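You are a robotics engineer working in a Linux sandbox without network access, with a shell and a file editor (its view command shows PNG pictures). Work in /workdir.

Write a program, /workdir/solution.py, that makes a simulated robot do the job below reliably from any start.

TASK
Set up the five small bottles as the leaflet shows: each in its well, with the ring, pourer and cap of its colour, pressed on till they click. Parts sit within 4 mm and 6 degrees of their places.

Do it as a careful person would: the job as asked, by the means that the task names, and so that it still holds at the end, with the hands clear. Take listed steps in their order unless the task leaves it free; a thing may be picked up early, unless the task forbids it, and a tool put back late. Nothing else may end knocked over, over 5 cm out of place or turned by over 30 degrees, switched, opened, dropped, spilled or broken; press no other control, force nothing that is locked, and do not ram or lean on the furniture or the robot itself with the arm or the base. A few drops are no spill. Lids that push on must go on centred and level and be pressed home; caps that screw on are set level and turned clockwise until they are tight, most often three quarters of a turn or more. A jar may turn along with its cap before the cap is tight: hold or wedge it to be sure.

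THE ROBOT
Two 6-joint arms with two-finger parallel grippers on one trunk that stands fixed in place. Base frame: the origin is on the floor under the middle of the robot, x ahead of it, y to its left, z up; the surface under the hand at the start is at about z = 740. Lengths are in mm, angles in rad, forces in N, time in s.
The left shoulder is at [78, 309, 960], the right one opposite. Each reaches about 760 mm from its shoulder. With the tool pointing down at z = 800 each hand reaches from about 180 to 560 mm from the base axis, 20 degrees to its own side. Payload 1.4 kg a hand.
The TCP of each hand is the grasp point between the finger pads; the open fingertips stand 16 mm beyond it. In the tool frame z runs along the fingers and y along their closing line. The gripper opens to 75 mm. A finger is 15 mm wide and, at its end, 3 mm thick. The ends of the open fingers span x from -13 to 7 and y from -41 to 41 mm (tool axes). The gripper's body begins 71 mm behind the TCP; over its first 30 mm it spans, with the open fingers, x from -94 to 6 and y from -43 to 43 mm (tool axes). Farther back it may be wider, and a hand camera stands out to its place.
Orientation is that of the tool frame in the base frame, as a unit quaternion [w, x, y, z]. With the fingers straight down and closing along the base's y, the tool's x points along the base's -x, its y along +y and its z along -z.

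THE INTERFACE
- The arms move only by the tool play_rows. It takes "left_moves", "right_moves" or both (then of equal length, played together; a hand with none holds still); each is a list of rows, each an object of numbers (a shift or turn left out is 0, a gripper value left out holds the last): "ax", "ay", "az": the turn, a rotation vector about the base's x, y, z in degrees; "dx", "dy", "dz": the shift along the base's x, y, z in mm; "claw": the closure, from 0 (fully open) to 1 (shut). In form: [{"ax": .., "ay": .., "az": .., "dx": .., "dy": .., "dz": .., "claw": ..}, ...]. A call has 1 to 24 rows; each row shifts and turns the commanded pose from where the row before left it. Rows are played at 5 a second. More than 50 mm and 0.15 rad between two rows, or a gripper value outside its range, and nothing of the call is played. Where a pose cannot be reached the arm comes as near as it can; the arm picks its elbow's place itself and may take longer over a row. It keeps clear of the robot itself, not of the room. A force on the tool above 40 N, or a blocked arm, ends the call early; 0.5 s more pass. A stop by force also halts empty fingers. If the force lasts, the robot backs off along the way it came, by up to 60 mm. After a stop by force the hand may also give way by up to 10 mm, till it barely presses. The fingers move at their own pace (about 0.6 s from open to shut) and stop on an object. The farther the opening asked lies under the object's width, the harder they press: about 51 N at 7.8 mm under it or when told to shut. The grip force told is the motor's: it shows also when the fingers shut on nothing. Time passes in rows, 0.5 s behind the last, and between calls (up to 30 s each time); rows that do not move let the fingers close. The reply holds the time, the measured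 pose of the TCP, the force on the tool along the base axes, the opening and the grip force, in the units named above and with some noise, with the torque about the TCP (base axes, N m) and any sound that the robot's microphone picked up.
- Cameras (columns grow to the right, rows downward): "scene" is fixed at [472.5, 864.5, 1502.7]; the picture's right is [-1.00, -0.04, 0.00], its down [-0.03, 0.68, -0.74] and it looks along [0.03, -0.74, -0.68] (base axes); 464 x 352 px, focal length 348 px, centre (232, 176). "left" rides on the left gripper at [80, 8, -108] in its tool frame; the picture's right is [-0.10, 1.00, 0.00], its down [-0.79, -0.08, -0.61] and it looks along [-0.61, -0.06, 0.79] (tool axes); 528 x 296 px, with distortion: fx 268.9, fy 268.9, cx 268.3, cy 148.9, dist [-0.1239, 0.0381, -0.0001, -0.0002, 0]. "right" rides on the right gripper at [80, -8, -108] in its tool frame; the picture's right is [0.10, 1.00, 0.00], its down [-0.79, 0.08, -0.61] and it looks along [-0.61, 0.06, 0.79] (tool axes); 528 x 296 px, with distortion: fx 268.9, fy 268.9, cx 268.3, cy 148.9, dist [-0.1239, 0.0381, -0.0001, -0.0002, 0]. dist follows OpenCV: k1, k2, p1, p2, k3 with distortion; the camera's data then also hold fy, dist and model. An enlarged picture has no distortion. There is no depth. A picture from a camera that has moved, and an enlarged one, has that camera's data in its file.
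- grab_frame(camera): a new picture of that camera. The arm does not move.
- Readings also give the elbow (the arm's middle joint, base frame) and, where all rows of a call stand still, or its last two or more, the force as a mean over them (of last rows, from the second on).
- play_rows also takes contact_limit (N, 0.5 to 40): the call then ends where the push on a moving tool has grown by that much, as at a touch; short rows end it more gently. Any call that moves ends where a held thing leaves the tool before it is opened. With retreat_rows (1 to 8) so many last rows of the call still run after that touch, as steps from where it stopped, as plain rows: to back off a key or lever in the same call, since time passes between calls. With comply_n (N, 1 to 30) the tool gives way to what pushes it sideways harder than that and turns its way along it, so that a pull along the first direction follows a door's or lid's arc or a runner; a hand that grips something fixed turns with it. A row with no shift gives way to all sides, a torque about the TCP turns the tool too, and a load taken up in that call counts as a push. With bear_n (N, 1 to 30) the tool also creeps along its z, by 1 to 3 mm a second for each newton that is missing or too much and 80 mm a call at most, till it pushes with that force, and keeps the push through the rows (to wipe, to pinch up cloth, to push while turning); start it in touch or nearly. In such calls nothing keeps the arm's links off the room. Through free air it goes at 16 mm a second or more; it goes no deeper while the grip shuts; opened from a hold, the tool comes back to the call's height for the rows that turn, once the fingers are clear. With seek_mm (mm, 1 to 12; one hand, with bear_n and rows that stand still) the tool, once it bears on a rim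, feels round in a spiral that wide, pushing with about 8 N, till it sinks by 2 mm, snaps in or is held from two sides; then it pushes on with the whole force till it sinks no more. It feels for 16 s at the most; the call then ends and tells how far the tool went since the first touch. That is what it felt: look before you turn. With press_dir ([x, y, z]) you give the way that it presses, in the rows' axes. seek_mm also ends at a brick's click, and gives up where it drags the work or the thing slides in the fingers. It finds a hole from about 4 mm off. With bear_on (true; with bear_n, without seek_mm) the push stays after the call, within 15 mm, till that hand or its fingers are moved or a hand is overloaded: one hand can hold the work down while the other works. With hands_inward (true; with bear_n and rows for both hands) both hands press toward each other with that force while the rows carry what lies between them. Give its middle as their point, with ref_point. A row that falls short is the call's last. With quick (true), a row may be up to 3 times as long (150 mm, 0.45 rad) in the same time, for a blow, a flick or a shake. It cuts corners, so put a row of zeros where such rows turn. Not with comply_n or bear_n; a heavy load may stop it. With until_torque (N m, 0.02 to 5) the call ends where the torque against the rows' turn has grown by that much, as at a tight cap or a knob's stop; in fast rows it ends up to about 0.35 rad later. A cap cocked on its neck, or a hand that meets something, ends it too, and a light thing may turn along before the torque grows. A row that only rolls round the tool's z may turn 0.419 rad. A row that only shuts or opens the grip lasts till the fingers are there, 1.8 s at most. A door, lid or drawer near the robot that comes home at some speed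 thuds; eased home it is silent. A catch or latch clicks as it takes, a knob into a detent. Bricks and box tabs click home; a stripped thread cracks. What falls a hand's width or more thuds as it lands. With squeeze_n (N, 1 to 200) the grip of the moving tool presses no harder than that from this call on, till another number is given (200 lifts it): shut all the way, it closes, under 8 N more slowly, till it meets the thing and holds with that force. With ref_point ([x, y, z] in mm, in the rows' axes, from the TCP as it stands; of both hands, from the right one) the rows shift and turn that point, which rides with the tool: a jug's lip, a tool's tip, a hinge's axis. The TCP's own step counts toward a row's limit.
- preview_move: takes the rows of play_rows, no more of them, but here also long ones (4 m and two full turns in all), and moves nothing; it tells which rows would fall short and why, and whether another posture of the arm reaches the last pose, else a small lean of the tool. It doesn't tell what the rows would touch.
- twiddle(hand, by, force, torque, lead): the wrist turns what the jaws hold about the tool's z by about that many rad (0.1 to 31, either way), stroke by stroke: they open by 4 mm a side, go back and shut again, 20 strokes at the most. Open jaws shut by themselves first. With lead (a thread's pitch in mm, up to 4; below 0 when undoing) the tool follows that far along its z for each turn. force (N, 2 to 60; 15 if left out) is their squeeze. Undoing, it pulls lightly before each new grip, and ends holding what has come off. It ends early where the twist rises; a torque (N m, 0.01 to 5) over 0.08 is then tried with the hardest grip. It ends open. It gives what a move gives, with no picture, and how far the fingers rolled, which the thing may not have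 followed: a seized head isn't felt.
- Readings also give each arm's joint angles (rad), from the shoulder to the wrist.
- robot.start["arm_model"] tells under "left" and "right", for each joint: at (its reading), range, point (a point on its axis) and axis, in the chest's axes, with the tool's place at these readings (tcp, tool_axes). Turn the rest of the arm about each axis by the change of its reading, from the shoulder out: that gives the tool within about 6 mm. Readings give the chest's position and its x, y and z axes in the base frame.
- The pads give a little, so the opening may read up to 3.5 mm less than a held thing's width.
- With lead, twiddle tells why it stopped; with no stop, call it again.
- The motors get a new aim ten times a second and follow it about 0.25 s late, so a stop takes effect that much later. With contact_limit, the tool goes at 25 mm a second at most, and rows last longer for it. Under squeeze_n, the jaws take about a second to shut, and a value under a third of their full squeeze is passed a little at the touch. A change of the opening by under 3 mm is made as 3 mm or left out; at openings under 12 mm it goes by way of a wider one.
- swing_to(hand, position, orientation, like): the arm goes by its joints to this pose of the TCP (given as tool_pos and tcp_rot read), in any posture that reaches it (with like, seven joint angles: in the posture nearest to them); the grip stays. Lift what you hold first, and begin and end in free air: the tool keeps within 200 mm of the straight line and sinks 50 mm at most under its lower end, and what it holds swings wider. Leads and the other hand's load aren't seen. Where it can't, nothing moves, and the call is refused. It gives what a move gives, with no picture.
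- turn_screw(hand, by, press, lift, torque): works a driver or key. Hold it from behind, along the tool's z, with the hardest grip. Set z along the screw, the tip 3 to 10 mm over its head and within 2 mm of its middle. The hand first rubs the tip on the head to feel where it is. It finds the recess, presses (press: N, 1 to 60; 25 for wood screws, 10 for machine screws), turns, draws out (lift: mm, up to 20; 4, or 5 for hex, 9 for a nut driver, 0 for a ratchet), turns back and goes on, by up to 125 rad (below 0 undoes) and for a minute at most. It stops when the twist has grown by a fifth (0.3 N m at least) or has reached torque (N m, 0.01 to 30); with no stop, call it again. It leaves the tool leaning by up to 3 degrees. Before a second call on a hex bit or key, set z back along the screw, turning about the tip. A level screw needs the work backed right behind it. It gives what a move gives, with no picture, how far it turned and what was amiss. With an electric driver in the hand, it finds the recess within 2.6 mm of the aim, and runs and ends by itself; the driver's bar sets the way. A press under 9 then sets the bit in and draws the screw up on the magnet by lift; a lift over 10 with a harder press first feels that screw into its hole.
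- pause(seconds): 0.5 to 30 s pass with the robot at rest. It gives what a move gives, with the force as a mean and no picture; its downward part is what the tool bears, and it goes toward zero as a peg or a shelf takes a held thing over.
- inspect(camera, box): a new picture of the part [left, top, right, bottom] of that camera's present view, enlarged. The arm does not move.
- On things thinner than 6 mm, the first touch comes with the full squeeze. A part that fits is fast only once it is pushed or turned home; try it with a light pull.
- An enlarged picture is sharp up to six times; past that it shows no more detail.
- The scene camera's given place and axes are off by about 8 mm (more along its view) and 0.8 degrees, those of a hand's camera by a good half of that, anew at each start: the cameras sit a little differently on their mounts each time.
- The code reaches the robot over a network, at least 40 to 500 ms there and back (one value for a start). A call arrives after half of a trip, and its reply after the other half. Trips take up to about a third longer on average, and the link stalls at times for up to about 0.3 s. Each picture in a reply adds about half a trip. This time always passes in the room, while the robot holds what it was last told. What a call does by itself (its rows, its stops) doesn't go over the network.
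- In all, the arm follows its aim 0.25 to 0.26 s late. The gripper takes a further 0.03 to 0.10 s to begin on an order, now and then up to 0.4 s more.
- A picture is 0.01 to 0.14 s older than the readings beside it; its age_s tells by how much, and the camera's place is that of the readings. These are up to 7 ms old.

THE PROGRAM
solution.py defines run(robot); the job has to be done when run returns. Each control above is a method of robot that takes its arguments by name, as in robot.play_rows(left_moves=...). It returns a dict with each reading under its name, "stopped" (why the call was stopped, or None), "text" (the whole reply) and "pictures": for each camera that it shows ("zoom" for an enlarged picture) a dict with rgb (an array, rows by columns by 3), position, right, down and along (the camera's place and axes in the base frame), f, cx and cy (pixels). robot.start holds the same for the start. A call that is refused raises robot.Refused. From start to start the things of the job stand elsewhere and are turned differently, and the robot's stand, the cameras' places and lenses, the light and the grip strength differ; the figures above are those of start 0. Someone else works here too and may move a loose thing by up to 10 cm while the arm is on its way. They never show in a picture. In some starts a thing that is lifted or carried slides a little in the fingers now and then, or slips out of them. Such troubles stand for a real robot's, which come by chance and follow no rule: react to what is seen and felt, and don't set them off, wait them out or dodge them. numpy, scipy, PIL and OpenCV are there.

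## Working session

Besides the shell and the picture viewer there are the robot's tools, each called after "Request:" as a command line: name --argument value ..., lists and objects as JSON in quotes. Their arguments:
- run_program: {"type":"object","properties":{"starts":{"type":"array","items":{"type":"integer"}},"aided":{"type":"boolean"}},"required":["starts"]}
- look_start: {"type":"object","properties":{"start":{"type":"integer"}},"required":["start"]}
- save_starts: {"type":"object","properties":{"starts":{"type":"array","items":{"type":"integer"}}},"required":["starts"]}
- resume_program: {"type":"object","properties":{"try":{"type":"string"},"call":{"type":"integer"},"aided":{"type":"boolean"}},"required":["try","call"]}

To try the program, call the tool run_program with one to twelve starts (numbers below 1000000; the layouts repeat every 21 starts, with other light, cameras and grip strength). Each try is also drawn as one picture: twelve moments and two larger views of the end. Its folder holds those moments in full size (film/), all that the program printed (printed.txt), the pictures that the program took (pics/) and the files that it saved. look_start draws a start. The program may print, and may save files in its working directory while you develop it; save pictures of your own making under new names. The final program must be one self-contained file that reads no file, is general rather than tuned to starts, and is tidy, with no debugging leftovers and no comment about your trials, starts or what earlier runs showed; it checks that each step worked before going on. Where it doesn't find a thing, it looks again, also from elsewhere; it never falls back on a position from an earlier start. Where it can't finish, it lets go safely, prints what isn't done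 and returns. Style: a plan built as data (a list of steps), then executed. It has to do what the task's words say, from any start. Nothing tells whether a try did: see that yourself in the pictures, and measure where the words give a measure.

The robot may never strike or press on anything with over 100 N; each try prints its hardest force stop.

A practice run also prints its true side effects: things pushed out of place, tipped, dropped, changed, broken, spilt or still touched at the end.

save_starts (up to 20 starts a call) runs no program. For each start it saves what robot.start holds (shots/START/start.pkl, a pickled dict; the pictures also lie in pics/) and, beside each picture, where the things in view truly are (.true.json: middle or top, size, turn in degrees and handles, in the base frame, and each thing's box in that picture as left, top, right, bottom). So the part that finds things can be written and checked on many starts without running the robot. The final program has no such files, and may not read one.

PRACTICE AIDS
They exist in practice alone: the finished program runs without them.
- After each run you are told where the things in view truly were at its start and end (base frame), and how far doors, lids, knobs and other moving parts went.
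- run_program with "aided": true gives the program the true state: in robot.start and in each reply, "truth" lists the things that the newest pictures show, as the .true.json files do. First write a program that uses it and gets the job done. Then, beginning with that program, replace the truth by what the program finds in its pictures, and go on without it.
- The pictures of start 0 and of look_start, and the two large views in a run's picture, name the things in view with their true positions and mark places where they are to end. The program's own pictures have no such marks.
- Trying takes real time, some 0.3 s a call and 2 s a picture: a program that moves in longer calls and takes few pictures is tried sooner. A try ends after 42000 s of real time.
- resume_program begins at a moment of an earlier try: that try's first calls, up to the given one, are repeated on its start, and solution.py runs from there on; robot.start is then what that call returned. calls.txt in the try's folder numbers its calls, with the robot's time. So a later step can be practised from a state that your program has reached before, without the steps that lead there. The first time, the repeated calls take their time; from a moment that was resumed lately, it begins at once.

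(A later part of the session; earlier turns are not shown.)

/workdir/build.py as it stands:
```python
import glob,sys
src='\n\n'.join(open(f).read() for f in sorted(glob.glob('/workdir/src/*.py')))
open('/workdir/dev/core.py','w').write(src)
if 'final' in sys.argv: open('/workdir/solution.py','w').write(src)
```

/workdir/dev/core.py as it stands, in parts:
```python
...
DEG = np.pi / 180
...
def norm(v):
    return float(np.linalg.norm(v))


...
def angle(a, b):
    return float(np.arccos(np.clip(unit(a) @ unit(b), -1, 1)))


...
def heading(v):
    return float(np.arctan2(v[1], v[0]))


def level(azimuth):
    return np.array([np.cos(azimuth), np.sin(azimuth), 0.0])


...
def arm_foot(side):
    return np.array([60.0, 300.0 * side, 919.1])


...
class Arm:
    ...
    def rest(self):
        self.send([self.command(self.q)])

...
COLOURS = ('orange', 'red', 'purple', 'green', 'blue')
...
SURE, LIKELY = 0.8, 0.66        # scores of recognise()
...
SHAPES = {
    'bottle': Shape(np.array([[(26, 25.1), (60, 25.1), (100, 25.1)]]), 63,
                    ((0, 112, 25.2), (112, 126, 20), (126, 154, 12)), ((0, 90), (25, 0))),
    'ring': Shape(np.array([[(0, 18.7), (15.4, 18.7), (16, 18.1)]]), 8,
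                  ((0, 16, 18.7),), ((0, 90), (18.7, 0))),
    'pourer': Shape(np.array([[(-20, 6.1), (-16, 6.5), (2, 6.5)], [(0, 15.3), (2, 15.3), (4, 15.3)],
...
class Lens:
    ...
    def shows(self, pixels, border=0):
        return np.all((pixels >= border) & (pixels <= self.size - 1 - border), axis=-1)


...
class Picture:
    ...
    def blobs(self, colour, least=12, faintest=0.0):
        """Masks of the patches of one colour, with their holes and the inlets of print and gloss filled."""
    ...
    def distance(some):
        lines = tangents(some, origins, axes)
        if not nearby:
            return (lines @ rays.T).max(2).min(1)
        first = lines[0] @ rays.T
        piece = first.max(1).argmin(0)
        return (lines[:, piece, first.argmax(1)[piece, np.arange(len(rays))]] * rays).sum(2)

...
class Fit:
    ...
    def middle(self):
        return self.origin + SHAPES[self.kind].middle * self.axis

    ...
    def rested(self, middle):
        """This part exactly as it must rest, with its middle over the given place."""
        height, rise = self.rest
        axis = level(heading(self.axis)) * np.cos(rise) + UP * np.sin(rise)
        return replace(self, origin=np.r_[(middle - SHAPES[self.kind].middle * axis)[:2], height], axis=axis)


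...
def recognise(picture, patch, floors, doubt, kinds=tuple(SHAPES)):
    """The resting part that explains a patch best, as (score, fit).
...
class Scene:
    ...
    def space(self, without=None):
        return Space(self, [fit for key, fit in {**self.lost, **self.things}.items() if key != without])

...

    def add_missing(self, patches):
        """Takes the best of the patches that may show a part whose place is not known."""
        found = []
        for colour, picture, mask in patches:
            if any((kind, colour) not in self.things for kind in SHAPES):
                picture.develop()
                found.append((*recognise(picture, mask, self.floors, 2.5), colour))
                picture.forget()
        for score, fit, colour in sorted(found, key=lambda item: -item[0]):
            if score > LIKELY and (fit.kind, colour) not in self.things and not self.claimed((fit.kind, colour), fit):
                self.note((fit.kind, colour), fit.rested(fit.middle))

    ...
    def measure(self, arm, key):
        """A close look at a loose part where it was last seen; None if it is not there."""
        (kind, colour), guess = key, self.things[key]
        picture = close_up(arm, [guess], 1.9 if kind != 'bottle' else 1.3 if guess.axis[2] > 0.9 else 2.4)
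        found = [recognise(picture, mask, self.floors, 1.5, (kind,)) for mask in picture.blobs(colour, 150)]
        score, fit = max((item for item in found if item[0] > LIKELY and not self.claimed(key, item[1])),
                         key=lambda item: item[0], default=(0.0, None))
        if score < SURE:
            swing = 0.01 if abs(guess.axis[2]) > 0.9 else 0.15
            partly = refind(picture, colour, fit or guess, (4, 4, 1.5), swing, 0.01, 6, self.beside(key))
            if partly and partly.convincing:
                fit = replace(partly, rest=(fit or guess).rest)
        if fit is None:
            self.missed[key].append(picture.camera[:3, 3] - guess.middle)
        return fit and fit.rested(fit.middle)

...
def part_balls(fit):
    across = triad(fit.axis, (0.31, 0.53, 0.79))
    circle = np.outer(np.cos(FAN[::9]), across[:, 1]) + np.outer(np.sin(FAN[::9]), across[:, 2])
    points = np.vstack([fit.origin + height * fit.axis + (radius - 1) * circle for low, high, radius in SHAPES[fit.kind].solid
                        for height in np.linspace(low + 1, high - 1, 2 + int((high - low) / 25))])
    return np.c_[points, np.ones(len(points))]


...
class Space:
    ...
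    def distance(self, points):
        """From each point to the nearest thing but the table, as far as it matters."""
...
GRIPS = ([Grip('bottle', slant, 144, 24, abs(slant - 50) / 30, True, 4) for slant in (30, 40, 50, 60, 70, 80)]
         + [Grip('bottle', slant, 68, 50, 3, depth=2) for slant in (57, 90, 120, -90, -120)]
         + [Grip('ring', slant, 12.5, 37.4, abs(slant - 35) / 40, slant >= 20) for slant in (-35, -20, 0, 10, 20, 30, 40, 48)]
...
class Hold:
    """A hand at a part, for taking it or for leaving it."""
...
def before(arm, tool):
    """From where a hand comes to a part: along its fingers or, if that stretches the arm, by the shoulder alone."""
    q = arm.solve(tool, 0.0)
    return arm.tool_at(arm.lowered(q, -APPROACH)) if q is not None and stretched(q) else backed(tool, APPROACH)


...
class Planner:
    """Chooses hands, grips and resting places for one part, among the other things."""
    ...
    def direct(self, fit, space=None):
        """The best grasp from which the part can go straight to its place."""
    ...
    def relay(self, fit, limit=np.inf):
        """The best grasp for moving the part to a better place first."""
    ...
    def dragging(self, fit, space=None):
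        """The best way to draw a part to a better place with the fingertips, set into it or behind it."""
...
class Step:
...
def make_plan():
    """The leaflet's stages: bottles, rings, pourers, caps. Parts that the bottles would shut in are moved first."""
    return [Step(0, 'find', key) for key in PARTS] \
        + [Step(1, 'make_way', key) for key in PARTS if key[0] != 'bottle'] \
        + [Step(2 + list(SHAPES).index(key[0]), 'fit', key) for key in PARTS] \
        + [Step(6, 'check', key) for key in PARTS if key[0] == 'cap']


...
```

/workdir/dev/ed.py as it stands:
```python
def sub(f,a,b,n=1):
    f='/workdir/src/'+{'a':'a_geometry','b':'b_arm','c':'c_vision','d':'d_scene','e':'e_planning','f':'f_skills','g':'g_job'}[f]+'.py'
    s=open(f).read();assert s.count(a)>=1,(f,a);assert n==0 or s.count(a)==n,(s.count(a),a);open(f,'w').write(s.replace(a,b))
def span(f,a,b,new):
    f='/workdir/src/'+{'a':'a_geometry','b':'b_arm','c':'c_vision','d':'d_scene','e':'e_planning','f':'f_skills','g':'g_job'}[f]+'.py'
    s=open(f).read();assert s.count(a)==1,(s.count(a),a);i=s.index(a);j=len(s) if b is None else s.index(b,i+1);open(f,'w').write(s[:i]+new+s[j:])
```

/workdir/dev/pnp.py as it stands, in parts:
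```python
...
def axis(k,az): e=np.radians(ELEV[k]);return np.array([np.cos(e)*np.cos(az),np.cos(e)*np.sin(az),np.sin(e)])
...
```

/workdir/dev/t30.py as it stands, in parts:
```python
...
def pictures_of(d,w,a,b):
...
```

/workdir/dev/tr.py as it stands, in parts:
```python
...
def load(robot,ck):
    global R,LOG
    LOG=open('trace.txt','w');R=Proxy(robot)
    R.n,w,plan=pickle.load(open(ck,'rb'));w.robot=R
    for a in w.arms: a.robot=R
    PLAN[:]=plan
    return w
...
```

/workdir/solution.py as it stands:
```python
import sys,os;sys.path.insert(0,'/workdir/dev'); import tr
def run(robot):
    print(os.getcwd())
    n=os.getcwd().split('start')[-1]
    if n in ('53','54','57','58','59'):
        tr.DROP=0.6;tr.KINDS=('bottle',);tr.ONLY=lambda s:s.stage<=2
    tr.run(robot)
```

```bash
cd /workdir && cat src/g_job.py; cat dev/tr.py; cat dev/ed.py; cat dev/t30.py
```

```text
# ---------------------------------------------------------------- the job

PARTS = list(itertools.product(SHAPES, COLOURS))
TRIES = 5


@dataclass(frozen=True)
class Step:
    stage: int      # steps of one stage may be taken in any order
    action: str
    key: tuple


def named(key):
    return f'the {key[1]} {key[0]}'


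def make_plan():
    """The leaflet's stages: bottles, rings, pourers, caps. Parts that the bottles would shut in are moved first."""
    return [Step(0, 'find', key) for key in PARTS] \
        + [Step(1, 'make_way', key) for key in PARTS if key[0] != 'bottle'] \
        + [Step(2 + list(SHAPES).index(key[0]), 'fit', key) for key in PARTS] \
        + [Step(6, 'check', key) for key in PARTS if key[0] == 'cap']


def carry_out(worker, step):
    """Tries a step until it works; False if it has to wait or be given up."""
    kinds, (kind, colour) = list(SHAPES), step.key
    if step.action in ('fit', 'check') and not all(worker.finished((below, colour)) for below in kinds[:kinds.index(kind)]):
        return False
    for _ in range(TRIES):
        try:
            getattr(worker, step.action)(step.key)
            return True
        except Trouble as trouble:
            print(f'{named(step.key)}: {trouble}')
            worker.let_go()
            if isinstance(trouble, Blocked):
                break
    return False


def execute(worker, plan):
    for _, steps in itertools.groupby(plan, key=lambda step: step.stage):
        waiting = list(steps)
        for _ in range(3):
            waiting = [step for step in waiting if not carry_out(worker, step)]


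def run(robot):
    worker = Worker(robot)
    try:
        worker.scene.survey()
        execute(worker, make_plan())
        worker.withdraw()
    except (Trouble, robot.Refused) as trouble:
        print(f'Stopped: {trouble}')
    undone = [named(key) for key in PARTS if not worker.finished(key)]
    print('Not done: ' + ', '.join(undone) if undone else 'All five bottles are set up.')
"""dev harness: tracing, checkpoints, resume"""
import sys;sys.path.insert(0,'/workdir/dev')
import core,pickle,time,traceback,os,builtins
from core import *
np.set_printoptions(precision=1,suppress=True,linewidth=200)
NAMES=dict(zip(('vodka','schnapps','puree','cordial','syrup'),COLOURS))
def key_of(n):
    w=n.split();return (w[-1],NAMES.get(w[1]) if w[-1]=='bottle' else w[0])
class Proxy:
    def __init__(s,r,n=0): s.r=r;s.start=r.start;s.Refused=r.Refused;s.n=n;s.t=0;s.truth={};s.pics=0
    def __getattr__(s,name):
        def call(**k):
            r=getattr(s.r,name)(**k);s.n+=1;s.t=r.get('time_s',s.t);s.last=r
            if r.get('truth') is not None: s.truth={key_of(t['name']):t for t in r['truth'] if len(t['name'].split())>1}
            extra=[l for l in r['text'].split('\n') if l.strip() and not l.startswith(('left_','right_','chest','time_s','left joints','right joints','stops so far'))]
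            if extra and name in('play_rows','swing_to','pause'): log('   >>',' | '.join(extra)[:260])
            return r
        return call
R=None;LOG=None;T0=time.time()
def log(*a): print('%4d %5.0f'%(R.n,R.t),*a,file=LOG,flush=True)
def say(*a,**k):
    if R is None: return builtins.print(*a,**k)
    builtins.print('[%d]'%R.n,*a);log('!!',*a)
core.print=say
def wrap(cls,name,before=None,after=None):
    f=getattr(cls,name)
    def g(*a,**k):
        if before: before(*a,**k)
        r=f(*a,**k)
        if after: after(r,*a,**k)
        return r
    setattr(cls,name,g)
def fd(f): return 'None' if f is None else '%s %s ax %s mis %.2f cov %.0f'%(f.kind,f.origin,(f.axis*100).round().astype(int),f.misfit,f.covered)
def hd(h): return '%s %s%s c%.1f gap%.0f'%(h.arm.name,h.grip and h.grip.slant,'e' if h.grip and h.grip.endwise else '',h.cost,h.gap) if h else 'none'
def tc(k): return np.array(R.truth[k]['centre']) if k in R.truth else None
wrap(Worker,'pick',lambda w,p,h,l:log('pick',p.key,hd(h),'relay' if l else ''),lambda r,w,p,h,l:log(' picked gap',h.arm.gap,fd(h.arm.held)))
wrap(Scene,'measure',None,lambda r,s,a,k:log(' measure',fd(r),'was',s.things[k].origin))
wrap(Worker,'reach',None,lambda r,w,a,t,s:log(' reached err',t[:3,3]-a.tool[:3,3],'turn %.1f'%(norm(rotvec(t[:3,:3]@a.tool[:3,:3].T))/DEG)))
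wrap(Worker,'put_down',lambda w,p:log('put_down'),lambda r,w,p:log(' left at',fd(w.scene.things[p.key])))
wrap(Worker,'put_in',lambda w,p:log('put_in'))
wrap(Worker,'drag',lambda w,p:log('drag'))
wrap(Worker,'last_look',lambda w,a,k:log(' last look',a.q/DEG),lambda r,w,a,k:norm(r)>1.5 and log(' drift',r))
wrap(Arm,'give_up',lambda a,why:log('   give up',why,'q',a.q/DEG,'tool',a.tool[:3,3],'gap',a.gap))
wrap(Arm,'settle',lambda a,g,t:norm(g[:3,3]-a.tool[:3,3])>5 and log('   settle from',g[:3,3]-a.tool[:3,3]))
wrap(Arm,'set_gap',None,lambda r,a,g:g==0 and log('   shut',a.gap))
_nudge=Arm.nudge
def nudge(a,ch):
    q=a.q.copy();c0=joints_for(a.side,a.aim);_nudge(a,ch);c1=joints_for(a.side,a.aim)
    if TRIM: log('     nudge',a.name,'w%.1f'%a.weight,' '.join('j%d want %.2f got %.2f lag %.2f>%.2f |'%(j+1,ch[j]/DEG,(a.q[j]-q[j])/DEG,(c0[j]-q[j])/DEG,(c1[j]-a.q[j])/DEG) for j in range(6) if ch[j] or abs(a.q[j]-q[j])>0.12*DEG))
Arm.nudge=nudge;TRIM=False
wrap(Worker,'press',lambda w,p:log('press'))
_find=Worker.find
def find(w,k):
    if k not in w.scene.things: log('search',k);_find(w,k);log(' found',fd(w.scene.things[k]))
Worker.find=find
wrap(Worker,'inspect',None,lambda r,w,p,a,t:log(' inspect',a.name,fd(r),'off',r.origin-p.place.origin))
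wrap(Worker,'sight',None,lambda r,w,p,o:log(' sight',r-o,'held',fd(w.carried[0].held)))
_refind=core.refind
def refind(picture,colour,guess,*a,**k):
    f=_refind(picture,colour,guess,*a,**k)
    if 'across' in k and _refind.__dict__.get('n')==R.n:
        if f and f.convincing: log('       alt d %s tilt %.1f mis %.2f cov %.0f'%(f.middle-_refind.g.middle,angle(f.axis,guess.axis)/DEG,f.misfit,f.covered))
        return f
    if 'across' in k: _refind.n=R.n;_refind.g=guess
    log('    refind',guess.kind,'None' if f is None else 'd %s tilt %.1f mis %.2f cov %.0f'%(f.middle-guess.middle,angle(f.axis,guess.axis)/DEG,f.misfit,f.covered))
    if KEEP: pickle.dump((picture.raw,picture.lens,picture.camera,picture.arm.gains,colour,guess,a,k,f),open('rf_%04d_%s.pkl'%(R.n,guess.kind),'wb'))
    return f
core.refind=refind;KEEP=True
def pre_lower(w,p,o):
    a,k,g=w.carried;h=a.held.moved(a.tool);s=''
    if R.truth:
        R.grab_frame(camera='scene');c=tc(k);b=tc(('bottle',k[1]))
        mid={'bottle':77,'ring':8,'pourer':10.5,'cap':15.5}[k[0]]
        if c is not None and b is not None and k[0]!='bottle': s='true rel %s est %s'%(c-b-(0,0,h.origin[2]+mid-822.5),(h.origin+mid*h.axis-o)*(1,1,0))
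    log(' hover',h.origin-o,'lean %.1f'%(angle(h.axis,UP)/DEG),s)
wrap(Worker,'lower_in',pre_lower,lambda r,w,p,o:log(' lowered',r,apply(w.carried[0].tool,w.carried[0].held.origin)-o))
wrap(Arm,'push',None,lambda r,a,q,f,*x:norm(f)>9 and log('   push %.0f'%norm(f),a.tool[:3,3]))
def save(w,name,*more):
    rb=w.robot;w.robot=None
    for a in w.arms: a.robot=None
    pickle.dump((R.n,w,*more),open(name,'wb'));w.robot=rb
    for a in w.arms: a.robot=rb
_co=core.carry_out;PLAN=[]
def carry_out(w,st):
    if st in PLAN and not os.path.exists('ck_%04d.pkl'%R.n): save(w,'ck_%04d.pkl'%R.n,PLAN)
    if st.stage>1: log('=====',st.action,st.key,'real %.0f'%(time.time()-T0))
    r=_co(w,st)
    if r: PLAN.remove(st)
    return r
core.carry_out=carry_out
_mp=core.make_plan
def make_plan():
    PLAN[:]=[s for s in _mp() if ONLY(s)];return list(PLAN)
wrap(Scene,'survey',None,lambda r,s:log('rack',s.rack[:2,3],heading(s.rack[:3,0])/DEG,'lost',[k for k in PARTS if k not in s.things]))
core.make_plan=make_plan
ONLY=lambda s:True
def run(robot,resume=None):
    global R,LOG
    LOG=open('trace.txt','w');R=Proxy(robot)
    try:
        if resume is None: return core.run(R)
        R.n,w,plan=pickle.load(open(resume,'rb'));w.robot=R
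        for a in w.arms: a.robot=R
        PLAN[:]=[s for s in plan if ONLY(s)];execute(w,list(PLAN));w.withdraw()
    except Exception: builtins.print(traceback.format_exc()[-1200:]);log(traceback.format_exc())
    finally: builtins.print('calls',R.n,'sim %.0f real %.0f cpu %.0f'%(R.t,time.time()-T0,time.process_time()))
def load(robot,ck):
    global R,LOG
    LOG=open('trace.txt','w');R=Proxy(robot)
    R.n,w,plan=pickle.load(open(ck,'rb'));w.robot=R
    for a in w.arms: a.robot=R
    PLAN[:]=plan
    return w
def snap(name,point,half=40,cam='scene'):
    from PIL import Image
    p=R.grab_frame(camera='scene')['pictures']['scene'];l=Lens(p);c=l.pixels(camera_frame(p),np.array(point,float))
    h=np.array([half,half*352/464]);c=np.clip(c,h,l.size-h)
    z=R.inspect(camera='scene',box=[int(v) for v in np.r_[c-h,c+h]])['pictures']['zoom'];Image.fromarray(np.asarray(z['rgb'])).save(name+'.png')
def hand(name,arm):
    from PIL import Image
    Image.fromarray(Picture(arm).raw).save(name+'.png')
# practice only: let parts fall in transit, to exercise the recovery
import random
DROP=0.0;DROPPED=set();KINDS=tuple(SHAPES)
_travel=Worker.travel
def travel(w,arm,goal):
    if not(DROP and w.carried and w.carried[0] is arm and w.carried[1] not in DROPPED and w.carried[1][0] in KINDS): return _travel(w,arm,goal)
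    key=w.carried[1];DROPPED.add(key)
    if random.random()>DROP: return _travel(w,arm,goal)
    real=R.r.play_rows;gap=arm.gap
    def fake(**k):
        rows=k.get(arm.name+'_moves')
        if rows is None: return R.__getattr__('play_rows')(**k)
        del R.play_rows
        i=random.randrange(len(rows));rows=[dict(r) for r in rows[:i+2]];rows[i]['claw']=max(0.,1-(gap+12)/75)
        R.play_rows(**{arm.name+'_moves':rows});r=R.play_rows(**{arm.name+'_moves':[{'claw':1.0}]})
        arm.read(r);log('DROPPED',key,'row',i,'at',apply(arm.tool,arm.held.middle),'inland %.0f'%w.scene.inland(arm.tool[:3,3]))
        r=dict(r);r['stopped']='test drop';return r
    R.play_rows=fake
    return _travel(w,arm,goal)
Worker.travel=travel
def sub(f,a,b,n=1):
    f='/workdir/src/'+{'a':'a_geometry','b':'b_arm','c':'c_vision','d':'d_scene','e':'e_planning','f':'f_skills','g':'g_job'}[f]+'.py'
    s=open(f).read();assert s.count(a)>=1,(f,a);assert n==0 or s.count(a)==n,(s.count(a),a);open(f,'w').write(s.replace(a,b))
def span(f,a,b,new):
    f='/workdir/src/'+{'a':'a_geometry','b':'b_arm','c':'c_vision','d':'d_scene','e':'e_planning','f':'f_skills','g':'g_job'}[f]+'.py'
    s=open(f).read();assert s.count(a)==1,(s.count(a),a);i=s.index(a);j=len(s) if b is None else s.index(b,i+1);open(f,'w').write(s[:i]+new+s[j:])
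# recognition of a part in a run's pictures: t30.py run first last colour kind x y z
from t23 import *
def pictures_of(d,w,a,b):
    out=[];arm=None
    for f in sorted(glob.glob(d+'/pics/*.png'),key=lambda f:int(f.split('/')[-1].split('_')[0])):
        n=int(f.split('/')[-1].split('_')[0]);j=json.load(open(f[:-4]+'.json'))
        if not a<=n<=b or f.endswith('scene.png'): continue
        j['rgb']=np.array(Image.open(f).convert('RGB'))
        cands=[(arm,joints_for(arm.side,camera_frame(j)@inverse(arm.mount))) for arm in w.arms if f.endswith(('zoom.png',arm.name+'.png'))]
        cands=[(x,q) for x,q in cands if q is not None]
        if f.endswith('zoom.png') and out: cands=sorted(cands,key=lambda c:c[0] is not out[-1].arm)
        arm,q=cands[0];arm.q=arm.reading=q;arm.weight=0
        p=Picture.__new__(Picture);p.n=n;p.arm=arm;p.raw=j['rgb'];p.lens=Lens(j);p.viewpoint=Viewpoint(arm,j);p.develop();out.append(p)
    return out
if __name__=='__main__':
    d='/workdir/runs/'+sys.argv[1];n,w,plan=pickle.load(open(sorted(glob.glob(d+'/ck_*'))[0],'rb'));col,kind=sys.argv[4:6];pt=np.array(list(map(float,sys.argv[6:9])));tiles=[]
    for p in pictures_of(d,w,int(sys.argv[2]),int(sys.argv[3])):
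        px=p.pixels(pt)
        if not p.lens.shows(px,10): continue
        x,y=px.astype(int)
        for k in p.blobs(col,100):
            if k[max(y-25,0):y+25,max(x-25,0):x+25].any():
                s=''
                for doubt in (2.5,30):
                    sc,f=recognise(p,k,w.scene.floors,doubt,(kind,))
                    if f: s+=' | %.2f %s %s'%(sc,f.origin+77*f.axis,(f.axis*100).round())
                print(p.n,p.arm.name[0],'%.0f'%p.lens.f,s);im=p.raw.copy();im[(k>0)^ndimage.binary_erosion(k)]=(0,0,255);tiles.append(cv2.resize(im,(396,222)))
    tiles=tiles[:9];tiles+=[tiles[0]*0]*(-len(tiles)%3)
    Image.fromarray(np.vstack([np.hstack(tiles[i:i+3]) for i in range(0,len(tiles),3)])).save('/workdir/pics/sheet.png')
```

```bash
cd /workdir/dev && cat > /tmp/e1.py <<'EOF'
import sys;sys.path.insert(0,'/workdir/dev')
from ed import *
sub('d','''    def add_missing(self, patches):''','''    def identify(self, picture, mask, doubt, kinds=tuple(SHAPES)):
        """Like recognise(), but the part may also lean on something."""
        score, fit = recognise(picture, mask, self.floors, doubt, kinds)
        better, free = recognise(picture, mask, self.floors, 30.0, kinds) if score < SURE else (0.0, None)
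        if better > max(score + 0.12, 0.85) and free.middle[2] > free.rested(free.middle).middle[2] + 2 \\
                and angle(free.axis, free.rested(free.middle).axis) > 5 * DEG:
            return better - 0.1, replace(free, rest=(free.origin[2], np.arcsin(free.axis[2])))
        return score, fit

    def add_missing(self, patches):''')
sub('d','''found.append((*recognise(picture, mask, self.floors, 2.5), colour))''','''found.append((*self.identify(picture, mask, 2.5), colour))''')
sub('d','''found = [recognise(picture, mask, self.floors, 1.5, (kind,)) for mask''','''found = [self.identify(picture, mask, 1.5, (kind,)) for mask''')
sub('e','''for slant in (57, 90, 120, -90, -120)]''','''for slant in (57, 90, 120, 135, -45, -60, -75, -90, -120)]''')
EOF
python3 /tmp/e1.py && cd .. && python3 build.py && cat dev/t23.py | head -40; ls runs | tail -30; cat /tmp/cks.txt
```

```text
# table map check from a run's survey pictures: t23.py run...
import sys,glob,json,pickle
from core import *
import core
from PIL import Image
np.set_printoptions(precision=1,suppress=True,linewidth=200)
def wholes_of(d):
    n,w,plan=pickle.load(open(sorted(glob.glob(d+'/ck_*'))[0],'rb'))
    pics=[p for p in sorted(glob.glob(d+'/pics/*.png'),key=lambda f:int(f.split('/')[-1].split('_')[0])) if not p.split('/')[-1].startswith('000_')]
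    out=[]
    for arm in w.arms:
        for f in [p for p in pics if p.endswith(arm.name+'.png')][:12]:
            j=json.load(open(f[:-4]+'.json'));j['rgb']=np.array(Image.open(f).convert('RGB'))
            arm.q=arm.reading=joints_for(arm.side,camera_frame(j)@inverse(arm.mount));arm.weight=0
            p=Picture.__new__(Picture);p.arm=arm;p.raw=j['rgb'];p.lens=Lens(j);p.viewpoint=Viewpoint(arm,j);p.develop();out.append(p)
        balance(out[-12:]);[p.develop() for p in out]
    return w,out
if __name__=='__main__':
    tiles=[]
    for r in sys.argv[1:]:
        w,P=wholes_of('/workdir/runs/'+r)
        points = grid(pose(np.eye(3), (0, 0, TABLE)), np.arange(100, 900, 5.0), np.arange(-800, 900, 5.0))
        im=np.clip(plan_view(P,points),0,255).astype(np.uint8).copy()
        try: T=find_table(P,w.scene.things.values())
        except TypeError: T=find_table(P)
        m=np.zeros(im.shape[:2],np.uint8)
        for x,y,e in T: m[int((y+800)/5):int((y+800)/5)+3,int((x-100)/5):int((x-100)/5)+3]=1
        im[(m>0)^ndimage.binary_erosion(m)]=(255,0,0)
        im=np.ascontiguousarray(im[::-1].transpose(1,0,2)[::-1]);cv2.putText(im,r[-2:],(5,20),0,0.7,(0,255,255));tiles.append(im)
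        S=w.scene;sr,rk=find_rack(P);sb,bl=find_block(P);sl,lf=find_leaflet(P,rk);print(r,'rack %.2f'%sr,rk[:2,3]-S.rack[:2,3],'block %.2f'%sb,bl[:2,3]-S.block[:2,3],'leaflet %.2f'%sl,apply(inverse(rk),lf[:3,3])[:2],lf[:2,3]-S.leaflet[:2,3],'%.0f'%((heading(lf[:3,0])-heading(S.leaflet[:3,0]))/DEG))
    while len(tiles)%4: tiles.append(tiles[0]*0)
    Image.fromarray(np.vstack([np.hstack(tiles[i:i+4]) for i in range(0,len(tiles),4)])).save('/workdir/pics/sheet.png')
052_start63
053_start37
053_start38
053_start47
053_start51
054_start63
055_start63
056_start63
057_start63
058_start33
058_start43
058_start44
058_start45
059_start46
059_start48
059_start49
059_start50
059_start52
059_start53
059_start55
059_start56
060_start46
061_start46
061_start52
061_start53
061_start54
061_start56
061_start57
061_start58
061_start59
/workdir/runs/052_start63/ck_0159.pkl
/workdir/runs/048_start23/ck_0155.pkl
/workdir/runs/048_start24/ck_0152.pkl
/workdir/runs/059_start46/ck_0148.pkl
/workdir/runs/053_start47/ck_0158.pkl
/workdir/runs/059_start48/ck_0163.pkl
/workdir/runs/059_start49/ck_0158.pkl
/workdir/runs/059_start50/ck_0146.pkl
/workdir/runs/053_start51/ck_0157.pkl
/workdir/runs/059_start52/ck_0145.pkl
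/workdir/runs/059_start53/ck_0153.pkl
/workdir/runs/059_start55/ck_0162.pkl
/workdir/runs/059_start56/ck_0162.pkl
/workdir/runs/051_start36/ck_0146.pkl
/workdir/runs/053_start37/ck_0152.pkl
/workdir/runs/053_start38/ck_0156.pkl
/workdir/runs/052_start39/ck_0161.pkl
/workdir/runs/051_start40/ck_0168.pkl
```

```bash
cd /workdir/dev && cat > t31.py <<'EOF'
# false positives of the propped fallback: t31.py run [first last]
from t30 import *
d='/workdir/runs/'+sys.argv[1];n,w,plan=pickle.load(open(sorted(glob.glob(d+'/ck_*'))[0],'rb'))
a,b=(int(sys.argv[2]),int(sys.argv[3])) if len(sys.argv)>2 else (1,n)
tot=0;out=[]
for p in pictures_of(d,w,a,b):
    for col in COLOURS:
        for k in p.blobs(col,100):
            l,t,ww,hh=cv2.boundingRect(k)
            if not p.lens.shows(np.array([(l,t),(l+ww,t+hh)]),2).all(): continue
            sc,f=w.scene.identify(p,k,2.5);tot+=1
            if f and all(abs(f.rest[1]-r*DEG)>1e-6 for _,r in SHAPES[f.kind].rests):
                kn=w.scene.things.get((f.kind,col))
                out.append('%d f%.0f %s %s %.2f %s ax %s d %s'%(p.n,p.lens.f,col,f.kind,sc,f.middle,(f.axis*100).round(),kn and f.middle-kn.middle))
print(sys.argv[1],tot,len(out));print('\n'.join(out))
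EOF
for r in 061_start52 061_start56 061_start57 061_start58 061_start53 061_start54; do python3 t31.py $r > /tmp/o_$r.txt 2>&1 & done; wait; cat /tmp/o_061*.txt; nproc
```

```text
061_start52 257 0

061_start53 312 0

061_start54 334 0

061_start56 403 0

061_start57 338 0

061_start58 381 0

2
```

```bash
cd /workdir/dev && grep -n "DROPPED\|search\|nowhere" ../runs/061_start59/trace.txt | head -20; grep -n "DROPPED\|search\|nowhere\|=====" ../runs/061_start54/trace.txt | head -40; tail -3 ../runs/061_start54/trace.txt; ls ../runs/061_start59/ck_* 
```

```text
12: 171   181 DROPPED ('bottle', 'orange') row 19 at [656.9  18.  966.1] inland 120
15: 174   184 search ('bottle', 'orange')
16: 398   525 !! the orange bottle: it is nowhere to be seen
66: 499   662 DROPPED ('bottle', 'green') row 10 at [ 450.5  305.1 1043. ] inland 106
69: 502   666 search ('bottle', 'green')
70: 712   938 !! the green bottle: it is nowhere to be seen
87: 745   988 search ('bottle', 'orange')
88: 962  1322 !! the orange bottle: it is nowhere to be seen
90: 962  1322 search ('bottle', 'green')
91:1174  1595 !! the green bottle: it is nowhere to be seen
93:1174  1595 search ('bottle', 'orange')
94:1391  1934 !! the orange bottle: it is nowhere to be seen
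96:1391  1934 search ('bottle', 'green')
97:1603  2207 !! the green bottle: it is nowhere to be seen
2: 154   120 ===== fit ('bottle', 'orange') real 174
17: 191   198 ===== fit ('bottle', 'red') real 223
28: 207   223 DROPPED ('bottle', 'red') row 20 at [ 534.8  122.1 1032.7] inland 269
31: 210   227 search ('bottle', 'red')
69: 268   309 ===== fit ('bottle', 'purple') real 331
85: 283   331 DROPPED ('bottle', 'purple') row 4 at [ 523.7 -156.3  890. ] inland 327
88: 286   334 search ('bottle', 'purple')
107: 330   398 ===== fit ('bottle', 'green') real 417
130: 377   461 ===== fit ('bottle', 'blue') real 479
142: 392   481 DROPPED ('bottle', 'blue') row 20 at [ 496.9   73.  1060.3] inland 240
145: 395   485 search ('bottle', 'blue')
 471   592     refind bottle d [ 1.2  1.6 -0.4] tilt 0.3 mis 0.15 cov 223
 471   592  inspect left bottle [ 466.  -123.3  745.1] ax [  0   0 100] mis 0.15 cov 223 off [ 0.   1.5 -0.4]
 472   596 !! Not done: the orange ring, the red ring, the purple ring, the green ring, the blue ring, the orange pourer, the red pourer, the purple pourer, the green pourer, the blue pourer, the orange cap, the red cap, the purple cap, the green cap, the blue cap
../runs/061_start59/ck_0155.pkl
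../runs/061_start59/ck_0398.pkl
../runs/061_start59/ck_0432.pkl
../runs/061_start59/ck_0480.pkl
../runs/061_start59/ck_0712.pkl
../runs/061_start59/ck_0745.pkl
../runs/061_start59/ck_0962.pkl
../runs/061_start59/ck_1174.pkl
../runs/061_start59/ck_1391.pkl
```

```bash
cd /workdir/dev && (python3 t31.py 061_start59 172 398 > /tmp/o1.txt 2>&1 & python3 t31.py 061_start54 393 472 > /tmp/o2.txt 2>&1; wait); cat /tmp/o1.txt /tmp/o2.txt; cat ../runs/061_start54/printed.txt | tail -20
```

```text
061_start59 292 6
209 f1063 orange bottle 0.85 [579.2 -50.  783.8] ax [-95.  -6.  29.] d [ 42.4 277.7 -19.2]
221 f1024 orange bottle 0.77 [580.5 -49.6 782.4] ax [-96.  -6.  28.] d [ 43.8 278.1 -20.6]
278 f908 orange bottle 0.76 [578.3 -50.8 783.5] ax [-95.  -6.  29.] d [ 41.6 277.  -19.5]
298 f910 orange bottle 0.82 [577.8 -48.9 784.2] ax [-95.  -6.  30.] d [ 41.1 278.8 -18.8]
347 f693 orange bottle 0.77 [579.  -50.6 783.8] ax [-96.  -6.  29.] d [ 42.2 277.2 -19.2]
367 f1014 orange bottle 0.76 [579.2 -50.6 783.7] ax [-95.  -6.  29.] d [ 42.4 277.1 -19.3]
061_start54 95 3
443 f269 blue bottle 0.79 [429.3 128.5 780.4] ax [97. -6. 22.] d [-116.9 -120.3  -22.6]
449 f316 red bottle 0.78 [528.3  62.4 811.8] ax [ 13. -39.  91.] d [ 130.4 -267.5    8.8]
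450 f269 red bottle 0.77 [528.8  62.2 811.8] ax [ 13. -38.  92.] d [ 130.8 -267.7    8.8]
/workdir/runs/061_start54
[207] the red bottle: the left arm was stopped: test drop
[283] the purple bottle: the right arm was stopped: test drop
[339] the green bottle: it is not before the fingers
[392] the blue bottle: the left arm was stopped: test drop
[414] the blue bottle: it is not before the fingers
[472] Not done: the orange ring, the red ring, the purple ring, the green ring, the blue ring, the orange pourer, the red pourer, the purple pourer, the green pourer, the blue pourer, the orange cap, the red cap, the purple cap, the green cap, the blue cap
calls 472 sim 596 real 607 cpu 59
```

```bash
cd /workdir/dev && cat > /tmp/e2.py <<'EOF'
import sys;sys.path.insert(0,'/workdir/dev')
from ed import *
span('g','PARTS = list(','TRIES = 5','''PARTS = list(itertools.product(SHAPES, COLOURS))
# The leaflet's order: bottles, rings, pourers, caps. Parts that the bottles would shut in are moved before.
STAGES = [('find', ('bottle', 'ring', 'pourer', 'cap')),
          ('make_way', ('ring', 'pourer', 'cap')),
          ('fit', ('bottle',)),
          ('check', ('bottle',)),
          ('fit', ('ring',)),
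          ('fit', ('pourer',)),
          ('fit', ('cap',)),
          ('check', ('cap',))]
''')
span('g','def make_plan():','def carry_out','''def make_plan():
    return [Step(stage, action, key) for stage, (action, kinds) in enumerate(STAGES)
            for key in itertools.product(kinds, COLOURS)]


''')
EOF
python3 /tmp/e2.py && cd .. && python3 build.py && cd dev && cat > t32.py <<'EOF'
# lying bottle at random places: t32.py ck seed n
import sys,pickle,time
from core import *
np.set_printoptions(precision=0,suppress=True,linewidth=200)
n,w,plan=pickle.load(open(sys.argv[1],'rb'));S=w.scene;rng=np.random.default_rng(int(sys.argv[2]));key=('bottle','red')
def hd(h): return '%s %s c%.1f'%(h.arm.name[0],h.grip and h.grip.slant,h.cost) if h else 'none'
k=0
while k<int(sys.argv[3]):
    p=np.array([rng.uniform(300,720),rng.uniform(-450,550),0]);f=Fit('bottle',p,level(rng.uniform(0,6.28)),rest=(765,0)).rested(p)
    b=part_balls(f)[:,:3]
    if S.space(key).distance(b).min()<1 or min(map(S.inland,b[::8]))<10: continue
    k+=1;S.things[key]=f;t=time.time();P=Planner(S,key);d=P.direct(f);r=P.relay(f) if d.cost>4 else Hold(np.inf)
    g=P.dragging(f) if min(d.cost,r.cost)>18 else Hold(np.inf)
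    print(f.middle[:2],'%.0f'%(heading(f.axis)/DEG),'r%.0f'%min(norm((f.middle-arm_foot(s))[:2]) for s in (1,-1)),'|',hd(d),'|',hd(r),'|',hd(g),'%.0fs'%(time.time()-t),flush=True)
EOF
(python3 t32.py /workdir/runs/061_start54/ck_0154.pkl 1 14 > /tmp/o1.txt 2>&1 & python3 t32.py /workdir/runs/061_start59/ck_0155.pkl 2 14 > /tmp/o2.txt 2>&1; wait); cat /tmp/o1.txt /tmp/o2.txt
```

```text
[515. 500.] 52 r497 | none | l 120 c7.4 | none 1s
[ 490. -316.] 145 r431 | none | none | r None c3.4 1s
[ 416. -289.] -11 r356 | none | r 120 c9.4 | none 1s
[362. 370.] -114 r310 | l 60 c1.5 | none | none 0s
[662. 427.] 170 r615 | none | l -45 c3.6 | none 0s
[ 415. -443.] -128 r383 | r 60 c0.8 | none | none 0s
[ 705. -299.] 174 r645 | none | none | r None c9.9 6s
[647. 436.] -122 r603 | none | l -60 c5.9 | none 0s
[ 649. -387.] -63 r596 | none | none | r None c1.6 2s
[708. 325.] -75 r649 | none | l 120 c13.7 | none 1s
[513. 335.] 106 r454 | l 50 c1.1 | none | none 0s
[623.  76.] 54 r606 | none | l 120 c11.2 | none 1s
[ 656. -326.] -96 r596 | none | r 80 c6.8 | none 1s
[379. -58.] 83 r401 | l 50 c1.1 | none | none 0s
[ 379. -395.] 99 r333 | r 70 c1.3 | none | none 0s
[566. 517.] -114 r551 | none | l -45 c4.1 | none 0s
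[484. 442.] -139 r447 | none | l -45 c5.1 | none 1s
[648.  48.] -111 r640 | none | r -45 c8.8 | none 0s
[442.  73.] 78 r445 | l 60 c0.9 | none | none 0s
[ 342. -411.] -107 r303 | r 70 c0.9 | none | none 0s
[622. -43.] 71 r618 | none | l 80 c8.0 | none 1s
[ 347. -430.] -60 r315 | r 70 c0.7 | none | none 0s
[513. 515.] 82 r501 | none | l 120 c9.0 | none 1s
[424. 477.] -78 r405 | none | l 90 c8.2 | none 1s
[ 648. -340.] 21 r589 | none | r 120 c8.6 | none 1s
[388.  -9.] 109 r438 | r 80 c4.5 | l -45 c3.9 | none 1s
[ 704. -391.] 75 r650 | none | r -90 c14.5 | none 1s
[679. 417.] -74 r630 | none | l 120 c15.0 | none 1s
```

```bash
cd /workdir && cat > solution.py <<'EOF'
import sys;sys.path.insert(0,'/workdir/dev'); import tr; run=tr.run
EOF
```

```text
(no output)
```

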